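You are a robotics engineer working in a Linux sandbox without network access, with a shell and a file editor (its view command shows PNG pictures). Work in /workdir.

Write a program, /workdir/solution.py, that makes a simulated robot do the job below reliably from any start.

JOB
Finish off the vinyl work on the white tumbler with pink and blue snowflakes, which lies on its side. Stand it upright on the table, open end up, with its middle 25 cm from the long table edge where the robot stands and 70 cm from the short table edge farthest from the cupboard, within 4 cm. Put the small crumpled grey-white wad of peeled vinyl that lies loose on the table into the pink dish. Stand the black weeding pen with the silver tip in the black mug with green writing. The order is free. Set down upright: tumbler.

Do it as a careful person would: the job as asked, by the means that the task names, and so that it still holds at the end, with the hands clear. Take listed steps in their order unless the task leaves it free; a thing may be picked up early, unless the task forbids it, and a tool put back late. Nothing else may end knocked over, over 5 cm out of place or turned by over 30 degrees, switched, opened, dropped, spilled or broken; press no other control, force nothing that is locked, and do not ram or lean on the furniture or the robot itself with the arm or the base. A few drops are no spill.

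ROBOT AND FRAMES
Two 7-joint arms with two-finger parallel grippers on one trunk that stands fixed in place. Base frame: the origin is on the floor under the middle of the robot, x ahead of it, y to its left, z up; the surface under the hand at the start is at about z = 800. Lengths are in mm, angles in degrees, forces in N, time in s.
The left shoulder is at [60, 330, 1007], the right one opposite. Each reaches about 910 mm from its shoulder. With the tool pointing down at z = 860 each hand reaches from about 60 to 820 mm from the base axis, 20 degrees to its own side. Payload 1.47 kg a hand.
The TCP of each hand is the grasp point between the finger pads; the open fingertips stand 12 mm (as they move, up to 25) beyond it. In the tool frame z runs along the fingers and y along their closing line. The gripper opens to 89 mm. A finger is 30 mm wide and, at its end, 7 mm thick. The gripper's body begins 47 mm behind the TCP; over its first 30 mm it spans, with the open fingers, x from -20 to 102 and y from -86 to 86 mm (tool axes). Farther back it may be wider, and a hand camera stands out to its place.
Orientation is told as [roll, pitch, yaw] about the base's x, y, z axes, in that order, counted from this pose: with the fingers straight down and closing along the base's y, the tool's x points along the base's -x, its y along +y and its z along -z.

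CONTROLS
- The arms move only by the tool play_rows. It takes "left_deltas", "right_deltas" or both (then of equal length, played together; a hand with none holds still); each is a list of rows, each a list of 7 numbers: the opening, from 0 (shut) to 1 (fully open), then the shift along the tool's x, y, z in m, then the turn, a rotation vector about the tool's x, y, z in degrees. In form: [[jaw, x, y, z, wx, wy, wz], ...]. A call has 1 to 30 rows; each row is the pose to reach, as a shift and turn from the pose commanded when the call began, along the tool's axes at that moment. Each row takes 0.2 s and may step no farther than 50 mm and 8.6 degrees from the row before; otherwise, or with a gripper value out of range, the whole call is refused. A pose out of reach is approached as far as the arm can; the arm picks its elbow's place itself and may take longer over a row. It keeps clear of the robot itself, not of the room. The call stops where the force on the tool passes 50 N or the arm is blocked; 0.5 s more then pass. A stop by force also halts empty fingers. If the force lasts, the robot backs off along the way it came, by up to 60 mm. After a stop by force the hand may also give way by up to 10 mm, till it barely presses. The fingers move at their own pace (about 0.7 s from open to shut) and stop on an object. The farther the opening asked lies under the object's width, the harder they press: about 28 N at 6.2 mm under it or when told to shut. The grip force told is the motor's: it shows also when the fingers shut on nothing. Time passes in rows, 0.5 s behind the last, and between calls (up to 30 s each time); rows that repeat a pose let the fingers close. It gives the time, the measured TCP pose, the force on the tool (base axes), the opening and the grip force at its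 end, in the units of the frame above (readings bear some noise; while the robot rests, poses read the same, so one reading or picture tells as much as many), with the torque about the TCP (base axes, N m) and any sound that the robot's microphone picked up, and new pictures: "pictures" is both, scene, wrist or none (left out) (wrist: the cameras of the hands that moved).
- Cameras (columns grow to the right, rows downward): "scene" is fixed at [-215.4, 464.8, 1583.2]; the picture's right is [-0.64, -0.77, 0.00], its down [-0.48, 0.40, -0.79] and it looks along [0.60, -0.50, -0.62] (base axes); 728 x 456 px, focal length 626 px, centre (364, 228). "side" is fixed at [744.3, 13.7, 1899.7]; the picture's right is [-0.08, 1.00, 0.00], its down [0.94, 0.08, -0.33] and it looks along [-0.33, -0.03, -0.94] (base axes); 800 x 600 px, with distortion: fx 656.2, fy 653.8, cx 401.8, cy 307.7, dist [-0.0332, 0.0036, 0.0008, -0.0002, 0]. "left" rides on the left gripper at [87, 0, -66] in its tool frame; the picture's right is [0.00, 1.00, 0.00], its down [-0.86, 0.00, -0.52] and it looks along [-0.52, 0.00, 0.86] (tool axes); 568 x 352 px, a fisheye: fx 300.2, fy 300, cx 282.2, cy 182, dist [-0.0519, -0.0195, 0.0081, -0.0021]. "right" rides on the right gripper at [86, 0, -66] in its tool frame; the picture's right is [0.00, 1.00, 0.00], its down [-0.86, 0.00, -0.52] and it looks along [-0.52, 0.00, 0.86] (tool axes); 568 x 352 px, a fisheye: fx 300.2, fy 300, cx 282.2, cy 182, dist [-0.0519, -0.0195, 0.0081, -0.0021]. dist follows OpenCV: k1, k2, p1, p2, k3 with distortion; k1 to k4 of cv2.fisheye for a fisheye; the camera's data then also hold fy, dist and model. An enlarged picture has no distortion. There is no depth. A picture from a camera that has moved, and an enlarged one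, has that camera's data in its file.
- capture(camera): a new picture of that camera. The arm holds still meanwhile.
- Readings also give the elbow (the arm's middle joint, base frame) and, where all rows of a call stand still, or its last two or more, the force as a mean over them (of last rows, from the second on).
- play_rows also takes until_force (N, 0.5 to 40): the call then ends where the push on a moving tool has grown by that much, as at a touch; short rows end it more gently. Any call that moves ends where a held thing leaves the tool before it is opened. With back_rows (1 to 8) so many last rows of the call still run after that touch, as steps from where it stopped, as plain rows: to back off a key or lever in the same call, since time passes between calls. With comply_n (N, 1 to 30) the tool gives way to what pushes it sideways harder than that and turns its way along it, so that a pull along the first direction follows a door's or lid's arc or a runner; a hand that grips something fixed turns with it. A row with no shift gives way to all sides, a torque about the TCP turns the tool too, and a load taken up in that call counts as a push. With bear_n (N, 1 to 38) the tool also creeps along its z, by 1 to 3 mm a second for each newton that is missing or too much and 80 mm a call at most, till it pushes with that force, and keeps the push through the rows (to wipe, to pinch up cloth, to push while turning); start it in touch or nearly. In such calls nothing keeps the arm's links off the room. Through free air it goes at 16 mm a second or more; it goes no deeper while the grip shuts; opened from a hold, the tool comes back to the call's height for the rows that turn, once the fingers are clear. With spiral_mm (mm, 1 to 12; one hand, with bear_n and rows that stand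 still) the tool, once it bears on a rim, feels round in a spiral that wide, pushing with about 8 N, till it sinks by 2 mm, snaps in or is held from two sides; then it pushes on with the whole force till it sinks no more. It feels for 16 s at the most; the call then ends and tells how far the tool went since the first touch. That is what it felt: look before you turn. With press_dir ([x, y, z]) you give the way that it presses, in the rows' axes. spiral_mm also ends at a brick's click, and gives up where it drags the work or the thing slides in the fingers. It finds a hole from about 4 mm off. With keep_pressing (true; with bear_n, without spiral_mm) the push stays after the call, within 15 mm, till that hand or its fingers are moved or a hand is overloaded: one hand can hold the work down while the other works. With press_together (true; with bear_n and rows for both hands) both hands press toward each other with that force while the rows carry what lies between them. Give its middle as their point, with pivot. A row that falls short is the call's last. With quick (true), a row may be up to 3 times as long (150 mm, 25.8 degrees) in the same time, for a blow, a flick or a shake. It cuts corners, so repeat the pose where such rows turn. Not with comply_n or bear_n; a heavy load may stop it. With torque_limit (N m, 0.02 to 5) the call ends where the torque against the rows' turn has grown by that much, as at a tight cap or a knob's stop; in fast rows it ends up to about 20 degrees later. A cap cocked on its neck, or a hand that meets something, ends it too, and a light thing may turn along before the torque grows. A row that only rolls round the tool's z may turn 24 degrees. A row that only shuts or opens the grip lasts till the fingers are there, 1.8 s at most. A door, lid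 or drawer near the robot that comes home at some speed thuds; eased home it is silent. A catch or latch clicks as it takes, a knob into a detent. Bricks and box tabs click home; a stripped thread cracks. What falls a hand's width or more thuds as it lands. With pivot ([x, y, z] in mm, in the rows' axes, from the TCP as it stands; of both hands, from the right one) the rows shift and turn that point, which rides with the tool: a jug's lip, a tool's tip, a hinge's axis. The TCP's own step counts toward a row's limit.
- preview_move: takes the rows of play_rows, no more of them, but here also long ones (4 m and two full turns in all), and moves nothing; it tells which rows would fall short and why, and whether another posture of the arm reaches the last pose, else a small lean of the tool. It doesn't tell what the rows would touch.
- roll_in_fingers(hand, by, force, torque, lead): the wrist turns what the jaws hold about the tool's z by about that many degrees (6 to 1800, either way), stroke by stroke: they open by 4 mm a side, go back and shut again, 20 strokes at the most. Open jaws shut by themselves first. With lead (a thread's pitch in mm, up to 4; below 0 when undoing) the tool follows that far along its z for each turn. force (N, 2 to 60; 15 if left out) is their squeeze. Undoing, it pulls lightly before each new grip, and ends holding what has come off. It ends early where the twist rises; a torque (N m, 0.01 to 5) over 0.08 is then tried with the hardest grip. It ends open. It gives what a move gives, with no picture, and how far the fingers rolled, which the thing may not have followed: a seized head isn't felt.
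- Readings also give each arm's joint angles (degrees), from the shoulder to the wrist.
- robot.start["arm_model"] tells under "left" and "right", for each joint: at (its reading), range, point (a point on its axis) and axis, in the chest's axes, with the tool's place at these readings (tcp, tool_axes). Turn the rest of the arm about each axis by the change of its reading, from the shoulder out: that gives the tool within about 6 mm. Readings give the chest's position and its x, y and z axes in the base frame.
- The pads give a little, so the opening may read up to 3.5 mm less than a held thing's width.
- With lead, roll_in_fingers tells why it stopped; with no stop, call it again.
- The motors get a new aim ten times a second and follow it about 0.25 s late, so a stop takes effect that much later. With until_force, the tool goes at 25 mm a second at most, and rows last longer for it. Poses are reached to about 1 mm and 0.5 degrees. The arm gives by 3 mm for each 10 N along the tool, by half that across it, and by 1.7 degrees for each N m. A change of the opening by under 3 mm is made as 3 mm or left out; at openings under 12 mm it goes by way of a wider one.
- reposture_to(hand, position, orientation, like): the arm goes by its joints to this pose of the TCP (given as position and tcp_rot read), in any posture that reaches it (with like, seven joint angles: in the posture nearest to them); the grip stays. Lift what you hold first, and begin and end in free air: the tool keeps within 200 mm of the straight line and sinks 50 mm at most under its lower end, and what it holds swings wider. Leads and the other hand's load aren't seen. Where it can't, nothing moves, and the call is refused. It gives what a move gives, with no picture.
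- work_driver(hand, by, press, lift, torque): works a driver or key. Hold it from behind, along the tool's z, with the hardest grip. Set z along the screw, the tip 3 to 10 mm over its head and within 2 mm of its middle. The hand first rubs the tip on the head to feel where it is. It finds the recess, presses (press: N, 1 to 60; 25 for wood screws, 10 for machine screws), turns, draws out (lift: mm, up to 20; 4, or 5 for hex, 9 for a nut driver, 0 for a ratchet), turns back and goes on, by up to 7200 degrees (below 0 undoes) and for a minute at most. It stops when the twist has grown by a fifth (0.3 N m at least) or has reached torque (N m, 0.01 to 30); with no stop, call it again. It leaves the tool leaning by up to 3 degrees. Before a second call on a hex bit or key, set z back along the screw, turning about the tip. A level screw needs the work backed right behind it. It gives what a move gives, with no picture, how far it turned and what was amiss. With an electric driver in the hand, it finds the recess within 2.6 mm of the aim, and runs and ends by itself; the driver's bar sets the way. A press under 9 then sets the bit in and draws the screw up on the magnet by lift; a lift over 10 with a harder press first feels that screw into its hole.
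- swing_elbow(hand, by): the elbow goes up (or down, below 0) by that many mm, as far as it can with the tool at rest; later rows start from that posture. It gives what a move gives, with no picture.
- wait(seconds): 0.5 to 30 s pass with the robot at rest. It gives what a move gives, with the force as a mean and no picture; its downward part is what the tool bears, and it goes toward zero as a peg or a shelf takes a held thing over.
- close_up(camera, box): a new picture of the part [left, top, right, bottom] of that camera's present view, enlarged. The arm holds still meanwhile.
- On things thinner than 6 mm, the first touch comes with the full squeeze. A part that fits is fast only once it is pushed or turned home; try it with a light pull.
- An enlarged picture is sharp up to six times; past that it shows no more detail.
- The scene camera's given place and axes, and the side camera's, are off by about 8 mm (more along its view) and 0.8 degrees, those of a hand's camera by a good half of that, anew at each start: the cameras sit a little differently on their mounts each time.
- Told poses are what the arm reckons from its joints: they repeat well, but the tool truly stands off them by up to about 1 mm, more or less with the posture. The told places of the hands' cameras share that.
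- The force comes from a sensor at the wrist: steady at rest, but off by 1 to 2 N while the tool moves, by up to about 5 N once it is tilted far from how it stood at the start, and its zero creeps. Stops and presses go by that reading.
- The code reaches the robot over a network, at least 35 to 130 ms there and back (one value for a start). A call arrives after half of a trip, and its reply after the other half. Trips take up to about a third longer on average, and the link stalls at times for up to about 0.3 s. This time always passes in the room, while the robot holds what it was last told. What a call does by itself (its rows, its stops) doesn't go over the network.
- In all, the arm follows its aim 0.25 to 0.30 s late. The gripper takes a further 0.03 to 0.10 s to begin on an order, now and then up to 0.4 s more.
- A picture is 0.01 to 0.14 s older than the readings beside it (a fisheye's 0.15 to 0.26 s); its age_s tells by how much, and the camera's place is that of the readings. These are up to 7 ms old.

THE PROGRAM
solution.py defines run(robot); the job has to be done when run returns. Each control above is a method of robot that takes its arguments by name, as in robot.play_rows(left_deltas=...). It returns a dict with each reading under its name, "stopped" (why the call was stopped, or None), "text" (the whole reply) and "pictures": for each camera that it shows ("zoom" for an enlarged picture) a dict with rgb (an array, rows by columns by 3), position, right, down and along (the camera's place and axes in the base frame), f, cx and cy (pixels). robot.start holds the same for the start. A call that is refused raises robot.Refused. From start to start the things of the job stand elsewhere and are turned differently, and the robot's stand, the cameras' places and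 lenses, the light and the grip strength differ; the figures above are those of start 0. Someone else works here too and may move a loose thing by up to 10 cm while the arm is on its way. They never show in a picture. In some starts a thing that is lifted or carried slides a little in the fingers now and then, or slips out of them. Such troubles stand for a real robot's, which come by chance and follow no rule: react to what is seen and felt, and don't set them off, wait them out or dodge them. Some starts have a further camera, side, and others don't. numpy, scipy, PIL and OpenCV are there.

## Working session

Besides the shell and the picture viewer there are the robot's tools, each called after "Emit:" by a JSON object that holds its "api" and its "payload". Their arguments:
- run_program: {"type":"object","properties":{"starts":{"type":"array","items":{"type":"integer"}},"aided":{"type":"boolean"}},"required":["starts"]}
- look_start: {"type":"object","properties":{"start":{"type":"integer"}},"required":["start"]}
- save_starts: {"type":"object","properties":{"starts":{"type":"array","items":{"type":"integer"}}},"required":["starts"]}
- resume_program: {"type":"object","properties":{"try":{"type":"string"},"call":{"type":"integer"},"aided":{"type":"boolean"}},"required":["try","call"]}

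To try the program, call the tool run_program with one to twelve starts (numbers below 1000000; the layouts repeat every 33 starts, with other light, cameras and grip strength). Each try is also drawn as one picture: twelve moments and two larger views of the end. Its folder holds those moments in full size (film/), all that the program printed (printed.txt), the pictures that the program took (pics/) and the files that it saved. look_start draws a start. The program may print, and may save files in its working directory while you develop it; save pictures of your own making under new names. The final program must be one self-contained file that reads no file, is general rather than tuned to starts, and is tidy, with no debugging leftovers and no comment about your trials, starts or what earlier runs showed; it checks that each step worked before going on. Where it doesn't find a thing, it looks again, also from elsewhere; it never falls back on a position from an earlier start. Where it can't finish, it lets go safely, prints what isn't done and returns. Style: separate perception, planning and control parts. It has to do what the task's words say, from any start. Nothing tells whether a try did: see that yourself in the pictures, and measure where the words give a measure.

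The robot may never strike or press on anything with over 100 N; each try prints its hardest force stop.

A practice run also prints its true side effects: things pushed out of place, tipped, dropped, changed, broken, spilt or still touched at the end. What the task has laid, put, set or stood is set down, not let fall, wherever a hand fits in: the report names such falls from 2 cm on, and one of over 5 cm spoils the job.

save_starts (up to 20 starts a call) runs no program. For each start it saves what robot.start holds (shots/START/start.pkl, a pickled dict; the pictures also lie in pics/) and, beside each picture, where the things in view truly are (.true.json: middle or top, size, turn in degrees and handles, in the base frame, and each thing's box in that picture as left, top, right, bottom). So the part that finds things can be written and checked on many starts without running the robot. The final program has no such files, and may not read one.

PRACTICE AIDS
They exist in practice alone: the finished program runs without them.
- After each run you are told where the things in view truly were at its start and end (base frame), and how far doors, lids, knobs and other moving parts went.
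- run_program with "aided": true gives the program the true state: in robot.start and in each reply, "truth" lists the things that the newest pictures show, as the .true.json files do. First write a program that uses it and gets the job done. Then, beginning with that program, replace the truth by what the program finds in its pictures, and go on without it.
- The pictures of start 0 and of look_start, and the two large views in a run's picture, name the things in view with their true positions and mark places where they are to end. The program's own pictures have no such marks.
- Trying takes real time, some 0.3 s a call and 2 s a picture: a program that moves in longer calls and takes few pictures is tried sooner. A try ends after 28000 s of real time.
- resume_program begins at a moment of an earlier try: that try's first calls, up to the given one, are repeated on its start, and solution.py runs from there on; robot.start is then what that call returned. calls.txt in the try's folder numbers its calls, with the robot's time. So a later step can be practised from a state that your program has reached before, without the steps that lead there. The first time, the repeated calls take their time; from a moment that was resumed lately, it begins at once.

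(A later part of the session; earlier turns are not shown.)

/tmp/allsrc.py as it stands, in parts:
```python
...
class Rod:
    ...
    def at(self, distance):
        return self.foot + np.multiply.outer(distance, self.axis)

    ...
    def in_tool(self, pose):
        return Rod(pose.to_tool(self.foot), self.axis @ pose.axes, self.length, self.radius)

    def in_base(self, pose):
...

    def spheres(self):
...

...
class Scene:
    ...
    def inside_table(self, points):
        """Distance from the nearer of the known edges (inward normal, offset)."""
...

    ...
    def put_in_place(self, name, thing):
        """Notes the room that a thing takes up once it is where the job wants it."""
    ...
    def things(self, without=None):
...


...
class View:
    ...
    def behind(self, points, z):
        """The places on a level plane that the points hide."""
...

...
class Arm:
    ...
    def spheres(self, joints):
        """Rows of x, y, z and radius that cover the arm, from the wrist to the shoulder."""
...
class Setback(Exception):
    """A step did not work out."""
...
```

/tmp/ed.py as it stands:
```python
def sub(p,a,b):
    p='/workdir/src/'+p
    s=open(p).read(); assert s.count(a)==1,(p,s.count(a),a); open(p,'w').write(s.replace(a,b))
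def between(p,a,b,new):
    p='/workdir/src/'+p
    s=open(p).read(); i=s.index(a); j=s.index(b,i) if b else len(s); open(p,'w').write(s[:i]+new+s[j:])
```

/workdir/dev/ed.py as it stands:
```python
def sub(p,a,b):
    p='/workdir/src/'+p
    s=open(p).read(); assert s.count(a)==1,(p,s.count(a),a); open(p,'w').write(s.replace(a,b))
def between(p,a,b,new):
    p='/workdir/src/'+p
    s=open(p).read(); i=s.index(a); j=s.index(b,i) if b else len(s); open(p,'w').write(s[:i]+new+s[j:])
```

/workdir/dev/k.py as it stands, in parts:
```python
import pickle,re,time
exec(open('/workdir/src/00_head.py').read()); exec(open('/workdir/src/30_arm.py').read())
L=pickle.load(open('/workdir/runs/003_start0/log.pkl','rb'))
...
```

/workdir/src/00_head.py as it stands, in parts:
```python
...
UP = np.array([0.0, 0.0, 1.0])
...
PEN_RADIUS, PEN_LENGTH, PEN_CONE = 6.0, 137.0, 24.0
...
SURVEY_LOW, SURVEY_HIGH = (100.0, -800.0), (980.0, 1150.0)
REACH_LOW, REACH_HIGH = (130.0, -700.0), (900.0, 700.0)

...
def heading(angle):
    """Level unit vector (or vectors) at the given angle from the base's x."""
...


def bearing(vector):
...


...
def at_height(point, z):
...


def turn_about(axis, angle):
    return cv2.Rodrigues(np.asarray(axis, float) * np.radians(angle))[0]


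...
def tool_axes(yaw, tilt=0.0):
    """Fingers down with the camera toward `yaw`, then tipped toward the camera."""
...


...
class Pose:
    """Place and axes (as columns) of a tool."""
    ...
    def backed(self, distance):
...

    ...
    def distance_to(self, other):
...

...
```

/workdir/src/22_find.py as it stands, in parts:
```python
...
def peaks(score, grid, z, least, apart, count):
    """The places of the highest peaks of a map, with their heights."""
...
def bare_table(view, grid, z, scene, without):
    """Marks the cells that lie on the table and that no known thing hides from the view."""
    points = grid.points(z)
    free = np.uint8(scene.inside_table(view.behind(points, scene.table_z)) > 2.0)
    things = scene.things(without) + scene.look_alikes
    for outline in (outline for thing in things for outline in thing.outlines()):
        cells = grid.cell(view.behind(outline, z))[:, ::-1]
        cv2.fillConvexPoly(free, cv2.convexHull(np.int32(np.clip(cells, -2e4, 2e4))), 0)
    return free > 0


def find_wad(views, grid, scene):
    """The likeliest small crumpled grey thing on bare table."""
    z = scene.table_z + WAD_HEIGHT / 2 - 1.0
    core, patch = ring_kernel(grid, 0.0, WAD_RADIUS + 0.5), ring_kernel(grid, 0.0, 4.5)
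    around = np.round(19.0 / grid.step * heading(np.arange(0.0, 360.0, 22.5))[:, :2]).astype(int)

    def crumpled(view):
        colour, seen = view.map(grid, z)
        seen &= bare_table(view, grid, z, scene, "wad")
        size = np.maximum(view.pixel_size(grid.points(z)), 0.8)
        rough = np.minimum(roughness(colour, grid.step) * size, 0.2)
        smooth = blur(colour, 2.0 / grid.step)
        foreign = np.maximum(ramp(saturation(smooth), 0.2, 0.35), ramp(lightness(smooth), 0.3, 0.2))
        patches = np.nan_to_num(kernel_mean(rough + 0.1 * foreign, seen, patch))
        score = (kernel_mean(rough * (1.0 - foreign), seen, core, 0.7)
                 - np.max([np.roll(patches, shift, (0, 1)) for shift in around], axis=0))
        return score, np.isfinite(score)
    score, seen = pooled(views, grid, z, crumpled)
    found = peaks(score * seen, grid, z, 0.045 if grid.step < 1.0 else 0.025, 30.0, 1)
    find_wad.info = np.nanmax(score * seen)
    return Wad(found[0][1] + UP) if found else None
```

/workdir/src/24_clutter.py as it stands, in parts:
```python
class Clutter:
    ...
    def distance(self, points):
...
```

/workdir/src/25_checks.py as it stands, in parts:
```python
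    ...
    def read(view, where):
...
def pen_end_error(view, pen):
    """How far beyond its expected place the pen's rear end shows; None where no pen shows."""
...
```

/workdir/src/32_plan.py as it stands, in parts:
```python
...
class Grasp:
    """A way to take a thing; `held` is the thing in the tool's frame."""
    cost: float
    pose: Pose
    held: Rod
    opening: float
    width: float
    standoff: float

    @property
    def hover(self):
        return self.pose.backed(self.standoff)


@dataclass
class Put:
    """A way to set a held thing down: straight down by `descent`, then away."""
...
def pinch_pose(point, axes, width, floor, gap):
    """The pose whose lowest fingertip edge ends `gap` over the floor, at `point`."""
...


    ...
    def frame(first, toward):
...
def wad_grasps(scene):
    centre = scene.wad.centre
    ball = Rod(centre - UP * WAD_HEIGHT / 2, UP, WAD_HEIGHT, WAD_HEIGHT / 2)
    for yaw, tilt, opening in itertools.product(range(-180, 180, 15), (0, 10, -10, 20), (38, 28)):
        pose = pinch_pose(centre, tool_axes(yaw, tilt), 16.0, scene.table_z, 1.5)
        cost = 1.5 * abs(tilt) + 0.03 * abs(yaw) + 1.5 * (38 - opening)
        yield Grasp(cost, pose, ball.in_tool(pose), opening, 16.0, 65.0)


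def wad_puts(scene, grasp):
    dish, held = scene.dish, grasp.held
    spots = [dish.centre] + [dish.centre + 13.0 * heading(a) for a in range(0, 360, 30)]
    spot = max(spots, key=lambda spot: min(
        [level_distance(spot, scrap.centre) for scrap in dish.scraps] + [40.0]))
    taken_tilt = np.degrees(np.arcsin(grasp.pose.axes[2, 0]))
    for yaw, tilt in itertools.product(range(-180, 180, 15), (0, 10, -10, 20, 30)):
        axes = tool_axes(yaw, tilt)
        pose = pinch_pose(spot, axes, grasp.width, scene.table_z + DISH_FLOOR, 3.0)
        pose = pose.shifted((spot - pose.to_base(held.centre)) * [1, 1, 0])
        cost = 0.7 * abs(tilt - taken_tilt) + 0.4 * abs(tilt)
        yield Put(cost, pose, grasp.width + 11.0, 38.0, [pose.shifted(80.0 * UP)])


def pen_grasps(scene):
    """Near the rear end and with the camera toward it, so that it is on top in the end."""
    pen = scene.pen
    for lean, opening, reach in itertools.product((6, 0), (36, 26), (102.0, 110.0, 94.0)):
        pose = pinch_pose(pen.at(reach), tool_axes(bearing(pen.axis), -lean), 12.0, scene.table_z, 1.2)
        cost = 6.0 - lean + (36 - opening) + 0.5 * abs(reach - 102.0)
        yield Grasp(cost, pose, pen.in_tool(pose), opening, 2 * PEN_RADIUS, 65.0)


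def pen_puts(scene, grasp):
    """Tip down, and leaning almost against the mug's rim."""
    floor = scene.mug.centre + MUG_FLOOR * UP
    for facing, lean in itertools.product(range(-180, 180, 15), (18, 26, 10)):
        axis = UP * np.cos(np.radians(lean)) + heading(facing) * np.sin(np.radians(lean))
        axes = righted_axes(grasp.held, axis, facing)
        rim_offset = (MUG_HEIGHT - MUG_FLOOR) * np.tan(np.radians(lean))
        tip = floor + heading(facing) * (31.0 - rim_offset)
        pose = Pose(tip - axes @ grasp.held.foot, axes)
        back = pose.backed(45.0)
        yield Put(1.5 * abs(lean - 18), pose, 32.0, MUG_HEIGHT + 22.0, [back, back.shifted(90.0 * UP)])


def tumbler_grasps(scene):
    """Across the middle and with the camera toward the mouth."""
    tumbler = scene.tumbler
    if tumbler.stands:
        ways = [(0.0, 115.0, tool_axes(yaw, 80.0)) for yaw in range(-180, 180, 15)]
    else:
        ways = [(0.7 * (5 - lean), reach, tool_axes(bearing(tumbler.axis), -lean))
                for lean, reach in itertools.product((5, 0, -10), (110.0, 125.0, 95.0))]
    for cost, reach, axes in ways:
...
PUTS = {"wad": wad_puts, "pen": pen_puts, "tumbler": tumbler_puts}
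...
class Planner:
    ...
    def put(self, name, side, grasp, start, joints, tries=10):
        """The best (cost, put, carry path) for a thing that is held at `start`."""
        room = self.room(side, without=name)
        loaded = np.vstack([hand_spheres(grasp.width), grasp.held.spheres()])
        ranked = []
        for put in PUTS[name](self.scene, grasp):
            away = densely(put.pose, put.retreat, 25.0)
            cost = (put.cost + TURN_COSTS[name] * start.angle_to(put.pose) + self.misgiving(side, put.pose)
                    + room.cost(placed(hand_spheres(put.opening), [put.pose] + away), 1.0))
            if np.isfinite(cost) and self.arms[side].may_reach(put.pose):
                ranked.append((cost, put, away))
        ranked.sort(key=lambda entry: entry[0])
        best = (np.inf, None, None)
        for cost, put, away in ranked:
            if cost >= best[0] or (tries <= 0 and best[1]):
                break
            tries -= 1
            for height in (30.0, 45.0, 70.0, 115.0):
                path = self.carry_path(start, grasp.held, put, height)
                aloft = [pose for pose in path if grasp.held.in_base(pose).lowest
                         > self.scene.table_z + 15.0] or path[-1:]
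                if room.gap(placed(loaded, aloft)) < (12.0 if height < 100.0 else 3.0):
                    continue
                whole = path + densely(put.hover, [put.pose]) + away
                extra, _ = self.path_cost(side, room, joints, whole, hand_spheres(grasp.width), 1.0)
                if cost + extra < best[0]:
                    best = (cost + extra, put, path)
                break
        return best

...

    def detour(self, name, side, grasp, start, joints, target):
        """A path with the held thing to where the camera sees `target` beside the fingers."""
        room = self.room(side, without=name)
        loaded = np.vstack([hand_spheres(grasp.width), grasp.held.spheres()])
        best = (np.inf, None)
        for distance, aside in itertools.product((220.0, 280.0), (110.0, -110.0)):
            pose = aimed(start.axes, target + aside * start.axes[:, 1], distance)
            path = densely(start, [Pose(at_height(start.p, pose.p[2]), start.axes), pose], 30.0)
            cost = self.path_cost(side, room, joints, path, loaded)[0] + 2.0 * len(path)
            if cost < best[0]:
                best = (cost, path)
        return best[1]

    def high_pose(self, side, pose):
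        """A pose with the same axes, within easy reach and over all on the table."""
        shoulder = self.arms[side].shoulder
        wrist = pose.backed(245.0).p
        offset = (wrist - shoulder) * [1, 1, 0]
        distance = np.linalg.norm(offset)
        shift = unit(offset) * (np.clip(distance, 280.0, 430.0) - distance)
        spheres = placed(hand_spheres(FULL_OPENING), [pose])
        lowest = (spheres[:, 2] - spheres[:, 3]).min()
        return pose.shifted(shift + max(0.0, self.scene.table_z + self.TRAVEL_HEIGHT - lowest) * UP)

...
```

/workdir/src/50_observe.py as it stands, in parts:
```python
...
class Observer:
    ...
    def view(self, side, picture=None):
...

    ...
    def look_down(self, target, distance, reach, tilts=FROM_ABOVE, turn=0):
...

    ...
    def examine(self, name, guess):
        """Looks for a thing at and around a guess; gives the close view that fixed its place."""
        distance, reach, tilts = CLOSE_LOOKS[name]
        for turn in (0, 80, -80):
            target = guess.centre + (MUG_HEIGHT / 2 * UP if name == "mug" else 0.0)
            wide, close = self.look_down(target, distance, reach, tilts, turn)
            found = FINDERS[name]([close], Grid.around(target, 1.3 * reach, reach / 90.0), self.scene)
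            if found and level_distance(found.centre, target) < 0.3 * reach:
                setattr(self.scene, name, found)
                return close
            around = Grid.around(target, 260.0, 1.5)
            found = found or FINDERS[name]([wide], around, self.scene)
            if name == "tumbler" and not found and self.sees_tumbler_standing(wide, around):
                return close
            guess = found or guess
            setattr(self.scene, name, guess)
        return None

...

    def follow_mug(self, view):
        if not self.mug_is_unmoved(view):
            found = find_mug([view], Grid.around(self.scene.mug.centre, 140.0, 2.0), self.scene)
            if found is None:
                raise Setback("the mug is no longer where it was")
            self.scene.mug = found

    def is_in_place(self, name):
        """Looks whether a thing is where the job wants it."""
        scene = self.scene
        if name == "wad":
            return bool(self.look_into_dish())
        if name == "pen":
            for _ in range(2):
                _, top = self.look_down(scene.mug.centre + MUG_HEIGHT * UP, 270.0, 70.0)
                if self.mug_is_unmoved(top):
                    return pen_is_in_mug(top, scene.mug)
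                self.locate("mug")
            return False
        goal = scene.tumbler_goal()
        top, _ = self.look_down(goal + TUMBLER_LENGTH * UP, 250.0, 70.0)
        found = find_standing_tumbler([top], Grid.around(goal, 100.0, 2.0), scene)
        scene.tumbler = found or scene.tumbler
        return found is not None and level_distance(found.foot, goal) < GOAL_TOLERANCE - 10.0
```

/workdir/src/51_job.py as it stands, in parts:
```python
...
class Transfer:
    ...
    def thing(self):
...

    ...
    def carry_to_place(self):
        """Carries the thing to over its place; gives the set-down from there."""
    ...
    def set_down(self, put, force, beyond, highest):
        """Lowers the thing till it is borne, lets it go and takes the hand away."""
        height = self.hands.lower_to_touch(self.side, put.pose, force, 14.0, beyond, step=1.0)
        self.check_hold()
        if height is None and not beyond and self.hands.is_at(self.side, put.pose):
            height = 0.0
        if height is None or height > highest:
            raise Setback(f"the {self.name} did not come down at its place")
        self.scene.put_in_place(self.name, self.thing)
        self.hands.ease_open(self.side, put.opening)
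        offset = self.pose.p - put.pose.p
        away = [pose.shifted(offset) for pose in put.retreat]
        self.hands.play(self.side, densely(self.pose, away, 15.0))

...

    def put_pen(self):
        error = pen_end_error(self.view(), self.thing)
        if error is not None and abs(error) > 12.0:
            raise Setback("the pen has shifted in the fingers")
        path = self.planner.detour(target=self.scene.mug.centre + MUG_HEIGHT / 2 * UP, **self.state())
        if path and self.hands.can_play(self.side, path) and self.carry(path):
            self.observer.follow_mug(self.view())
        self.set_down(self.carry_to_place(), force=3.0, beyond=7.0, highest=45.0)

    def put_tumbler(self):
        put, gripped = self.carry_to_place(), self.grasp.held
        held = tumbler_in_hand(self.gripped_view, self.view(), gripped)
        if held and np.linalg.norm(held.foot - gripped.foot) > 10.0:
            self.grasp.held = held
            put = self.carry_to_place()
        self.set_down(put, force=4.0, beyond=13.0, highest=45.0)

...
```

```bash
cd /workdir && cat > /tmp/e.py <<'EOF'
exec(open('/workdir/dev/ed.py').read())
sub('00_head.py','REACH_LOW, REACH_HIGH = (130.0, -700.0), (900.0, 700.0)','REACH_LOW, REACH_HIGH = (130.0, -700.0), (860.0, 700.0)\nLEFT_SHOULDER, DOWNWARD_REACH = (60.0, 330.0), 750.0')
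sub('00_head.py','def turn_about(axis','''def in_reach(points):
    x, y = LEFT_SHOULDER
    return np.hypot(points[..., 0] - x, np.abs(points[..., 1]) - y) < DOWNWARD_REACH


def turn_about(axis''')
sub('22_find.py','''    """Marks the cells that lie on the table and that no known thing hides from the view."""
    points = grid.points(z)
    free = np.uint8(scene.inside_table(view.behind(points, scene.table_z)) > 2.0)
''','''    """Marks the cells in reach on the table that no known thing hides from the view."""
    points = grid.points(z)
    free = np.uint8(in_reach(points) & (scene.inside_table(view.behind(points, scene.table_z)) > 2.0))
''')
# planning
between('32_plan.py','    """A way to take a thing;','    @property','''    """A way to take a thing; `held` is the thing in the tool's frame.

    An interim grasp serves only to shift the thing to where it can be taken properly.
    """
    cost: float
    pose: Pose
    held: Rod
    opening: float
    width: float
    standoff: float
    interim: bool = False

''')
between('32_plan.py','    for yaw, tilt, opening in itertools.product(range(-180, 180, 15), (0, 10, -10, 20), (38, 28))','def wad_puts','''    ways = ((0, 0.0), (10, 0.0), (-10, 0.0), (20, 0.0), (0, 9.0), (0, -9.0))
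    for yaw, (tilt, aside), opening in itertools.product(range(-180, 180, 15), ways, (38, 28)):
        point = centre + aside * heading(yaw)
        pose = pinch_pose(point, tool_axes(yaw, tilt), 16.0, scene.table_z, 1.5)
        cost = 1.5 * abs(tilt) + 3.0 * abs(aside) + 0.03 * abs(yaw) + 1.5 * (38 - opening)
        yield Grasp(cost, pose, ball.in_tool(pose), opening, 16.0, 65.0)


''')
between('32_plan.py','def pen_grasps','def pen_puts','''def pen_grasps(scene):
    """Near the rear end and with the camera toward it, so that it is on top in the end."""
    pen = scene.pen
    proper = [(6.0 - lean + (36 - opening) + 0.5 * abs(reach - 102.0), reach, 0, lean, opening, False)
              for lean, opening, reach in itertools.product((6, 0), (36, 26), (102.0, 110.0, 94.0))]
    interim = [(250.0 + abs(lean), reach, flip, lean, 26, True) for lean, flip, reach
               in itertools.product((0, 20, -20, 35, -35), (0, 180), (75.0, 42.0, 108.0))]
    for cost, reach, flip, lean, opening, is_interim in proper + interim:
        axes = tool_axes(bearing(pen.axis) + flip, -lean)
        pose = pinch_pose(pen.at(reach), axes, 2 * PEN_RADIUS, scene.table_z, 1.2)
        if scene.inside_table(pen.at(reach)) > 6.0:
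            yield Grasp(cost, pose, pen.in_tool(pose), opening, 2 * PEN_RADIUS, 65.0, is_interim)


def pen_lay_downs(scene, grasp):
    """Flat on the table again, in the open before the robot."""
    others = scene.things(without="pen") + [scene.clutter] * (scene.clutter is not None)
    puts = []
    for x, y, turn in itertools.product(range(300, 501, 40), range(-240, 241, 40), (0, 60, -60)):
        axes = turn_about(UP, turn) @ grasp.pose.axes
        pose = Pose(at_height((x, y), scene.table_z + PEN_RADIUS) - axes @ grasp.held.centre, axes)
        points = grasp.held.in_base(pose).spheres()[:, :3]
        gap = min([scene.inside_table(points).min() + 40.0]
                  + [thing.distance(points).min() for thing in others])
        cost = 2.0 * max(0.0, 90.0 - gap) + 0.1 * pose.distance_to(grasp.pose) + 0.2 * abs(y)
        puts.append(Put(cost, pose, grasp.opening, 30.0, [pose.backed(grasp.standoff)]))
    return sorted(puts, key=lambda put: put.cost)[:12]


''')
sub('32_plan.py','for put in PUTS[name](self.scene, grasp):','for put in (pen_lay_downs if grasp.interim else PUTS[name])(self.scene, grasp):')
between('32_plan.py','    def detour(','    def high_pose','')
# looking
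between('50_observe.py','    def follow_mug','    def is_in_place','')
sub('50_observe.py','''            wide, close = self.look_down(target, distance, reach, tilts, turn)
''','''            if not in_reach(target):
                break
            wide, close = self.look_down(target, distance, reach, tilts, turn)
''')
# doing
between('51_job.py','    def put_pen(self):','    def put_tumbler','''    def put_pen(self):
        if not self.grasp.interim:
            error = pen_end_error(self.view(), self.thing)
            if error is not None and abs(error) > 12.0:
                raise Setback("the pen has shifted in the fingers")
        self.set_down(self.carry_to_place(), force=3.0, beyond=7.0, highest=45.0)

''')
sub('51_job.py','''        self.scene.put_in_place(self.name, self.thing)
        self.hands.ease_open''','''        if self.grasp.interim:
            setattr(self.scene, self.name, self.thing)
        else:
            self.scene.put_in_place(self.name, self.thing)
        self.hands.ease_open''')
EOF
python3 /tmp/e.py; (python3 dev/mc.py pen 1 60 > /tmp/a.txt &  python3 dev/mc.py wad 1 60 > /tmp/c.txt; wait); cat /tmp/a.txt /tmp/c.txt; cat src/23_rods.py src/24_clutter.py src/25_checks.py
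```

```text
14 pen [278. -80. 806.] b 71 gaps {'Rod': 264, 'Dish': 125, 'Mug': 3} 34.5
pen failed 1 of 60
1 wad [422. -63. 806.] b  gaps {'Rod': 96, 'Dish': 7, 'Mug': 366} 0.5
wad failed 1 of 60
def match_shape(values, seen, grid, z, shape, angles):
    """The best place of a level shape, as (likeness, contrast, centre, angle).

    `shape(along, across)` gives the expected values and the weight of each cell.
    """
    size = int(shape.reach / grid.step)
    offsets = np.moveaxis(np.indices((2 * size + 1,) * 2) - size, 0, -1) * grid.step
    seen = np.float32(seen)
    values = np.float32(values) * seen

    def spread(image, kernel):
        return cv2.filter2D(image, -1, np.float32(kernel), borderType=cv2.BORDER_CONSTANT)
    best = (0.0, 0.0, None, None)
    for angle in angles:
        model, weight = shape(offsets @ heading(angle)[:2], offsets @ heading(angle + 90.0)[:2])
        weight = weight / weight.sum()
        share = spread(seen, weight) + 1e-6
        mean, model_mean = spread(values, weight) / share, spread(seen, weight * model) / share
        both = spread(values, weight * model) / share - mean * model_mean
        variance = spread(values ** 2, weight) / share - mean ** 2
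        model_variance = np.maximum(spread(seen, weight * model ** 2) / share - model_mean ** 2, 1e-3)
        likeness = both / np.sqrt((np.abs(variance) + 0.005) * model_variance) * ramp(share, 0.4, 0.7)
        cell = tuple(best_cell(likeness))
        if likeness[cell] > best[0]:
            best = (float(likeness[cell]), float(both[cell] / model_variance[cell]),
                    grid.place(cell, z), float(angle))
    return best


def pen_shape(along, across):
    """The pen's darkness from above, with the tip toward negative `along`."""
    from_tip, across = along + PEN_LENGTH / 2, np.abs(across)
    radius = np.interp(from_tip, [-1, 0, 12, PEN_CONE, 126, 128, PEN_LENGTH - 1, PEN_LENGTH + 1],
                       [-2, 1.2, 4.2, PEN_RADIUS, PEN_RADIUS, 4, 4, -2])
    shade = np.interp(from_tip, [PEN_CONE - 1, PEN_CONE + 1], [0.45, 1.0])
    clip = (from_tip > 85.0) & (from_tip < 127.0) & (across > PEN_RADIUS) & (across < 11.0)
    weight = (across < 16.0) & (np.abs(along) < PEN_LENGTH / 2 + 16.0) & ~clip
    return shade * ramp(across, radius + 1.0, radius - 1.0), weight * (1.0 + 2.0 * (np.abs(along) > 42.0))


pen_shape.reach = PEN_LENGTH / 2 + 18.0


def find_pen(views, grid, scene):
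    z = scene.table_z + PEN_RADIUS

    def blackness_map(grid):
        def blackness(view):
            colour, seen = view.map(grid, z)
            return (np.clip(-np.log(colour.max(axis=-1)), 0.0, 1.4),
                    seen & bare_table(view, grid, z, scene, "pen"))
        return (*pooled(views, grid, z, blackness), grid, z)
    find_pen.info=(0,0,0,0)
    _, _, centre, angle = match_shape(*blackness_map(grid.at_step(2.0)), pen_shape, range(0, 180, 5))
    if centre is None:
        return None
    fine, turns = blackness_map(Grid.around(centre, 105.0, 1.0)), angle + np.arange(-4.0, 4.1, 1.0)
    fits = [match_shape(*fine, pen_shape, turns + flip) for flip in (0.0, 180.0)]
    likeness, contrast, centre, angle = max(fits, key=lambda fit: fit[0])
    if likeness < 0.72 or contrast < 0.5:
        return None
    pen = Rod(centre - PEN_LENGTH / 2 * heading(angle), heading(angle), PEN_LENGTH, PEN_RADIUS)

    def blackness_along(start, end):
        line = pen.at(np.arange(start, end))
        cells = fine[2].cell([line + aside * heading(angle + 90.0) for aside in (-3.0, 0.0, 3.0)])
        return ndimage.map_coordinates(fine[0], np.moveaxis(cells, -1, 0), order=1).max(axis=0)
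    barrel = np.percentile(blackness_along(PEN_CONE + 6.0, PEN_LENGTH - 12.0), 15)
    beyond = max(blackness_along(start, start + 8.0).mean() for start in (-16.0, PEN_LENGTH + 10.0))
    find_pen.info = (likeness, min(f[0] for f in fits), contrast, barrel-beyond)
    return pen if barrel - beyond > 0.6 else None


def tumbler_shape(along, across):
    inside = ramp(np.abs(across), 36.0, 26.0) * ramp(np.abs(along), 110.0, 95.0)
    return inside, 1.0 * ((np.abs(across) < 70.0) & (np.abs(along) < 135.0))


tumbler_shape.reach = 150.0


def snowflakes(colour, step):
    """High where small pink and blue-green marks lie on white; low on mere outlines."""
    white = ramp(lightness(colour), 0.55, 0.8) * ramp(saturation(colour), 0.16, 0.08)
    near_white = ramp(blur(white, 4.0 / step), 0.05, 0.25) * ramp(lightness(colour), 0.35, 0.55)
    rows, columns = np.gradient(blur(redness(colour), 1.6 / step), step)
    a, b, c = (blur(product, 5.0 / step) for product in (rows ** 2, columns ** 2, rows * columns))
    strongest = (a + b) / 2 + np.hypot((a - b) / 2, c)
    every_way = np.sqrt(np.maximum(a + b - 1.15 * strongest, 0.0))
    return ramp(every_way, 0.0015, 0.006) * blur(near_white, 3.0 / step)


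def edge_strength(view, points, normals):
    """Mean sharpness, along the last axis, of the picture's edges across an outline."""
    size = float(view.pixel_size(points.reshape(-1, 3).mean(axis=0)))
    image, gap = blur(np.log(view.colour), max(0.5, 0.6 / size)), max(1.0, 0.8 * size)
    inner, seen = view.sample(points - gap * normals, image)
    outer, _ = view.sample(points + gap * normals, image)
    step = np.tanh(np.abs(lightness(inner - outer)) / 0.12)
    return np.where(seen, step, 0.2).mean(axis=-1) / max(size, 0.8) ** 2


def flank_points(view, centres, axis):
    """Points on the two lines along which the view grazes a tumbler, and their normals."""
    toward = view.position - centres
    toward -= (toward @ axis)[:, None] * axis
    distance = np.linalg.norm(toward, axis=-1, keepdims=True)
    toward, share = toward / distance, np.minimum(TUMBLER_RADIUS / distance, 0.95)
    sideways = np.sqrt(1.0 - share ** 2) * np.cross(axis, toward)
    along = np.linspace(-85.0, 85.0, 24)[:, None] * axis
    normals = np.stack([share * toward + sideways, share * toward - sideways], 1)[:, :, None]
    return centres[:, None, None] + TUMBLER_RADIUS * normals + along, normals


def fit_lying_tumbler(views, centre, angle):
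    """Moves a guess onto the tumbler's flanks and then between its ends."""
    for turns, shifts in ((np.arange(-9.0, 9.1, 1.0), np.arange(-18.0, 18.1, 1.0)),
                          (np.arange(-1.0, 1.1, 0.25), np.arange(-1.5, 1.6, 0.5))):
        places = [centre + shifts[:, None] * heading(angle + turn + 90.0) for turn in turns]
        score = np.array([sum(edge_strength(view, *flank_points(view, centres, heading(angle + turn)))
                              .sum(axis=-1) for view in views)
                          for turn, centres in zip(turns, places)])
        turn, shift = best_cell(score)
        centre, angle = places[turn][shift], angle + turns[turn]
    fit_lying_tumbler.info = score.max() / 2 / sum(1/max(v.pixel_size(centre),.8)**2 for v in views)
    axis, arc = heading(angle), np.radians(np.linspace(-55.0, 55.0, 23))[:, None]
    arc = TUMBLER_RADIUS * (np.cos(arc) * UP + np.sin(arc) * heading(angle + 90.0))
    shifts = np.arange(-30.0, 30.1, 1.0)
    ends = [centre + (shifts[:, None, None] + sign * TUMBLER_WRAP / 2) * axis + arc for sign in (-1, 1)]
    score = sum(ndimage.gaussian_filter1d(edge_strength(view, end, axis), 1.0)
                for view in views for end in ends)
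    return centre + shifts[np.argmax(score)] * axis, axis


def find_lying_tumbler(views, grid, scene):
    """The tumbler where it lies, with either end as its foot."""
    z, grid = scene.table_z + 1.6 * TUMBLER_RADIUS, grid.at_step(2.0)

    def pattern(view):
        colour, seen = view.map(grid, z)
        return snowflakes(colour, grid.step), seen
    values, seen = pooled(views, grid, z, pattern)
    likeness, contrast, centre, angle = match_shape(
        values, seen & (scene.inside_table(grid.points(z)) > 0.0), grid, z, tumbler_shape,
        range(0, 180, 4))
    find_lying_tumbler.info = (likeness, contrast, centre, angle, values)
    if likeness < 0.55 or contrast < 0.25:
        return None
    centre = at_height(centre, scene.table_z + TUMBLER_RADIUS)
    near = sorted((view for view in views if view.sample(centre[None])[1][0]),
                  key=lambda view: view.pixel_size(centre))[:4]
    centre, axis = fit_lying_tumbler(near or views, centre, angle)
    return Rod(centre - TUMBLER_WRAP / 2 * axis, axis, TUMBLER_WRAP, TUMBLER_RADIUS)


def find_standing_tumbler(views, grid, scene):
    """The tumbler where it stands with its dark mouth up."""
    z, grid = scene.table_z + TUMBLER_LENGTH, grid.at_step(2.0)

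    def dark(view):
        colour, seen = view.map(grid, z)
        return ramp(lightness(colour), 0.7, 0.45), seen & bare_table(view, grid, z, scene, "tumbler")
    values, seen = pooled(views, grid, z, dark)
    score = (kernel_mean(values, seen, ring_kernel(grid, 0.0, TUMBLER_RADIUS - 5.0), 0.8)
             - kernel_mean(values, seen, ring_kernel(grid, TUMBLER_RADIUS, TUMBLER_RADIUS + 10.0)))
    found = peaks(score, grid, z, 0.6, 100.0, 1)
    find_standing_tumbler.info = np.nanmax(score)
    if not found:
        return None
    return Rod(at_height(found[0][1], scene.table_z), UP, TUMBLER_LENGTH, TUMBLER_RADIUS)


def foot_is_open(view, tumbler):
    """Whether a view of the foot shows the dark inside (True), the bottom (False) or neither."""
    toward = unit(view.position - tumbler.foot)
    if toward @ tumbler.axis > -0.45:
        return None
    middle = tumbler.at(5.0)
    colour, seen = view.sample(np.vstack([hoops(middle, tumbler.axis, r) for r in (6, 12, 16, 20)]))
    low, high = np.percentile(lightness(colour), [20, 85])
    foot_is_open.info = (low, high)
    if seen.mean() < 0.8 or np.median(saturation(colour)) > 0.35:
        return None
    if low < 0.24:
        return True
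    return False if low > 0.32 and high < 1.6 * low else None
class Clutter:
    """How high the other things on the table may reach.

    A place in the air is free once the views see plain table through it.
    """

    LEVELS = (0.0, 15.0, 30.0, 45.0, 60.0, 80.0, 105.0, 135.0, 165.0, 195.0, 225.0)
    TALLEST = 250.0

    def __init__(self, views, scene):
        self.grid, self.table_z = Grid(SURVEY_LOW, SURVEY_HIGH, 6.0), scene.table_z
        fine = Grid(SURVEY_LOW, SURVEY_HIGH, 2.0)
        plain = [self.plain_table(view, fine, scene) for view in views]
        self.heights = np.full(self.grid.shape, self.TALLEST)
        open_above = np.ones(self.grid.shape, bool)
        for level in self.LEVELS[::-1]:
            points = self.grid.points(scene.table_z + level)
            free, blocked = np.zeros(self.grid.shape), np.zeros(self.grid.shape)
            for view, verdicts in zip(views, plain):
                cells = np.moveaxis(fine.cell(view.behind(points, scene.table_z)), -1, 0)
                verdict = ndimage.map_coordinates(verdicts, cells, order=0)
                free += verdict > 0
                blocked += verdict < 0
            seen_through = (free >= 2) | ((free == 1) & (blocked <= 2))
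            open_above &= ~ndimage.binary_opening((free == 0) & (blocked >= 2), np.ones((5, 5)))
            self.heights[seen_through & open_above] = level
        points = self.grid.points(scene.table_z)
        self.heights[scene.inside_table(points) < 12.0] = 0.0
        for thing in scene.things():
            beneath = np.min([thing.distance(points + rise * UP) for rise in (5.0, 30.0)], axis=0)
            self.heights[ndimage.binary_fill_holes(beneath < 22.0)] = 0.0
        self.heights = ndimage.grey_opening(self.heights, size=(3, 3))
        rises = np.arange(0.0, 400.0, self.grid.step)
        self.gaps = ndimage.distance_transform_edt(
            rises >= self.heights[..., None], sampling=self.grid.step)

    @staticmethod
    def plain_table(view, grid, scene):
        """A map with 1 where the view shows plain table, -1 where else it shows, 0 elsewhere."""
        colour, seen = view.map(grid, scene.table_z)
        points = grid.points(scene.table_z)
        seen &= (scene.inside_table(points) > 6.0) & (view.pixel_size(points) < 3.0)
        smooth = blur(colour, 1.0)
        plain = ((roughness(smooth, grid.step) < 0.016) & (saturation(smooth) < 0.12)
                 & (lightness(smooth) > 0.5))
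        plain = cv2.morphologyEx(np.uint8(plain & seen), cv2.MORPH_OPEN, disc(5))
        _, labels, stats, _ = cv2.connectedComponentsWithStats(plain, connectivity=4)
        plain = (plain > 0) & (stats[labels, cv2.CC_STAT_AREA] * grid.step ** 2 > 12000.0)
        foreign = cv2.erode(np.uint8(bare_table(view, grid, scene.table_z, scene, None)), disc(8))
        return np.where(plain, 1, -foreign.astype(np.int8)) * seen

    def distance(self, points):
        cells = np.c_[self.grid.cell(points), (points[:, 2] - self.table_z) / self.grid.step]
        return ndimage.map_coordinates(self.gaps, cells.T, order=1, mode="nearest")
def facing_wall(tumbler, view):
    """Points of the tumbler's wall that the view sees squarely."""
    toward = view.position - tumbler.foot
    toward = unit(toward - (toward @ tumbler.axis) * tumbler.axis)
    ring = heading(np.arange(-45.0, 46.0, 5.0))[:, :2] @ [toward, np.cross(tumbler.axis, toward)]
    along = tumbler.at(np.arange(20.0, tumbler.length - 10.0, 3.0))
    points = (along[:, None] + tumbler.radius * ring).reshape(-1, 3)
    return points[view.sample(points)[1]]


def shows_print(view, tumbler):
    points = facing_wall(tumbler, view)
    return len(points) > 100 and redness(view.sample(points)[0]).std() > 0.07


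def print_likeness(first, points, second, places):
    """How alike the print is at `points` in one view and at each set of `places` in another."""
    def read(view, where):
        size = float(np.median(view.pixel_size(np.reshape(where, (-1, 3))[::17])))
        values, seen = view.sample(where, blur(redness(view.colour), max(0.6, 1.6 / size)))
        return np.clip(values, -0.3, 0.3), seen
    wanted, _ = read(first, points)
    values, seen = read(second, places)
    share = seen / (seen.sum(axis=-1, keepdims=True) + 1e-6)
    wanted, values = (v - (v * share).sum(axis=-1, keepdims=True) for v in (wanted, values))
    spreads = [(v ** 2 * share).sum(axis=-1) + 1e-4 for v in (wanted, values)]
    likeness = (wanted * values * share).sum(axis=-1) / np.sqrt(spreads[0] * spreads[1])
    return likeness * ramp(seen.mean(axis=-1), 0.2, 0.4)


def tumbler_is_unmoved(before, now, tumbler):
    points = facing_wall(tumbler, now)
    points = points[before.sample(points)[1]]
    if len(points) < 100:
        return False
    shifts = Grid.around(np.zeros(2), 6.0, 1.5).points(0.0).reshape(-1, 1, 3)
    return print_likeness(before, points, now, points + shifts).max() > 0.5


def tumbler_in_hand(gripped, now, held):
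    """The held tumbler in the tool's frame after any slide since the view `gripped`, or None."""
    points = facing_wall(held.in_base(gripped.tool), gripped)[::2]
    local = gripped.tool.to_tool(points)
    best = np.zeros(3)
    for step, counts in ((3.0, (9, 14, 5)), (0.75, (4, 4, 4))):
        slides = best + step * np.array(list(itertools.product(*(range(-n, n + 1) for n in counts))))
        turns = Rotation.from_euler("y", slides[:, :1], degrees=True).as_matrix()
        shifts = np.c_[slides[:, 1], np.zeros(len(slides)), slides[:, 2]]
        places = now.tool.to_base(local @ turns.transpose(0, 2, 1) + shifts[:, None])
        likeness = print_likeness(gripped, points, now, places)
        k = np.argmax(likeness - 0.004 * np.linalg.norm(slides * [1.0, 0.5, 1.0], axis=1))
        best = slides[k]
    tumbler_in_hand.info = (likeness[k], best)
    return held.in_base(Pose(shifts[k], turns[k])) if likeness[k] > 0.65 else None


def pen_end_error(view, pen):
    """How far beyond its expected place the pen's rear end shows; None where no pen shows."""
    along = np.arange(pen.length - 60.0, pen.length + 30.0, 0.5)
    line = pen.at(along)
    aside = unit(np.cross(pen.axis, view.position - pen.at(pen.length)))
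    light = np.array([np.log(lightness(view.sample(line + offset * aside)[0]))
                      for offset in (-1.5, 0.0, 1.5)]).mean(axis=0)
    steps = np.convolve(light, np.r_[np.ones(16), -np.ones(16)] / 16, "valid")
    crests = np.flatnonzero((steps > 0.55) & (steps == ndimage.maximum_filter1d(steps, 13)))
    return along[crests[-1] + 16] - pen.length if len(crests) else None


def pen_is_in_mug(view, mug):
    """Whether a view from above shows the black pen against the mug's light inside."""
    grid = Grid.around(mug.centre, MUG_RADIUS, 0.5)
    z = mug.centre[2] + MUG_HEIGHT
    colour, seen = view.map(grid, z)
    seen &= np.linalg.norm((grid.points(z) - mug.centre)[..., :2], axis=-1) < MUG_RADIUS - 6.0
    light = np.log(lightness(colour))
    patches = kernel_mean(light, seen, ring_kernel(grid, 0.0, 4.0), 0.9)
    pen_is_in_mug.info = (np.exp(np.nanmin(patches)), np.exp(np.nanmedian(patches)))
    return bool(np.nanmin(patches) < np.nanmedian(patches) - 1.0)
```

```bash
cd /workdir && cat > /tmp/e.py <<'EOF'
exec(open('/workdir/dev/ed.py').read())
sub('22_find.py','''    """Marks the cells in reach on the table that no known thing hides from the view."""
    points = grid.points(z)
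    free = np.uint8(in_reach(points) & (scene.inside_table(view.behind(points, scene.table_z)) > 2.0))
''','''    """Marks the cells that lie on the table and that no known thing hides from the view."""
    free = np.uint8(scene.inside_table(view.behind(grid.points(z), scene.table_z)) > 2.0)
''')
sub('22_find.py','''    found = peaks(score * seen, grid, z, 0.045 if grid.step < 1.0 else 0.025, 30.0, 1)
    find_wad.info = np.nanmax(score * seen)
''','''    score *= seen & in_reach(grid.points(z))
    found = peaks(score, grid, z, 0.045 if grid.step < 1.0 else 0.025, 30.0, 1)
    find_wad.info = [round(s,3) for s,_ in peaks(score, grid, z, 0.0, 30.0, 2)]
''')
EOF
python3 /tmp/e.py; cat src/*.py exp/spy.py > solution.py && python3 -c "import solution"; grep -hE "^find_wad.*[0-9]s$" runs/011_*/trace.txt | head
```

```text
find_wad -> [480.  156.  808.9] 0.0724 3.3s
find_wad -> [470.   98.  806.3] 0.0687 3.7s
find_wad -> [580.   58.  805.7] 0.0701 3.5s
find_wad -> [302. -60. 808.] 0.0584 4.2s
find_wad -> [884.  694.  806.9] 0.0922 3.1s
find_wad -> [888.  696.  806.9] 0.118 1.3s
find_wad -> [402.  120.  806.9] 0.0767 1.2s
find_wad -> [884.  694.  805.4] 0.0972 3.7s
find_wad -> [890.  696.  805.4] 0.123 1.4s
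```

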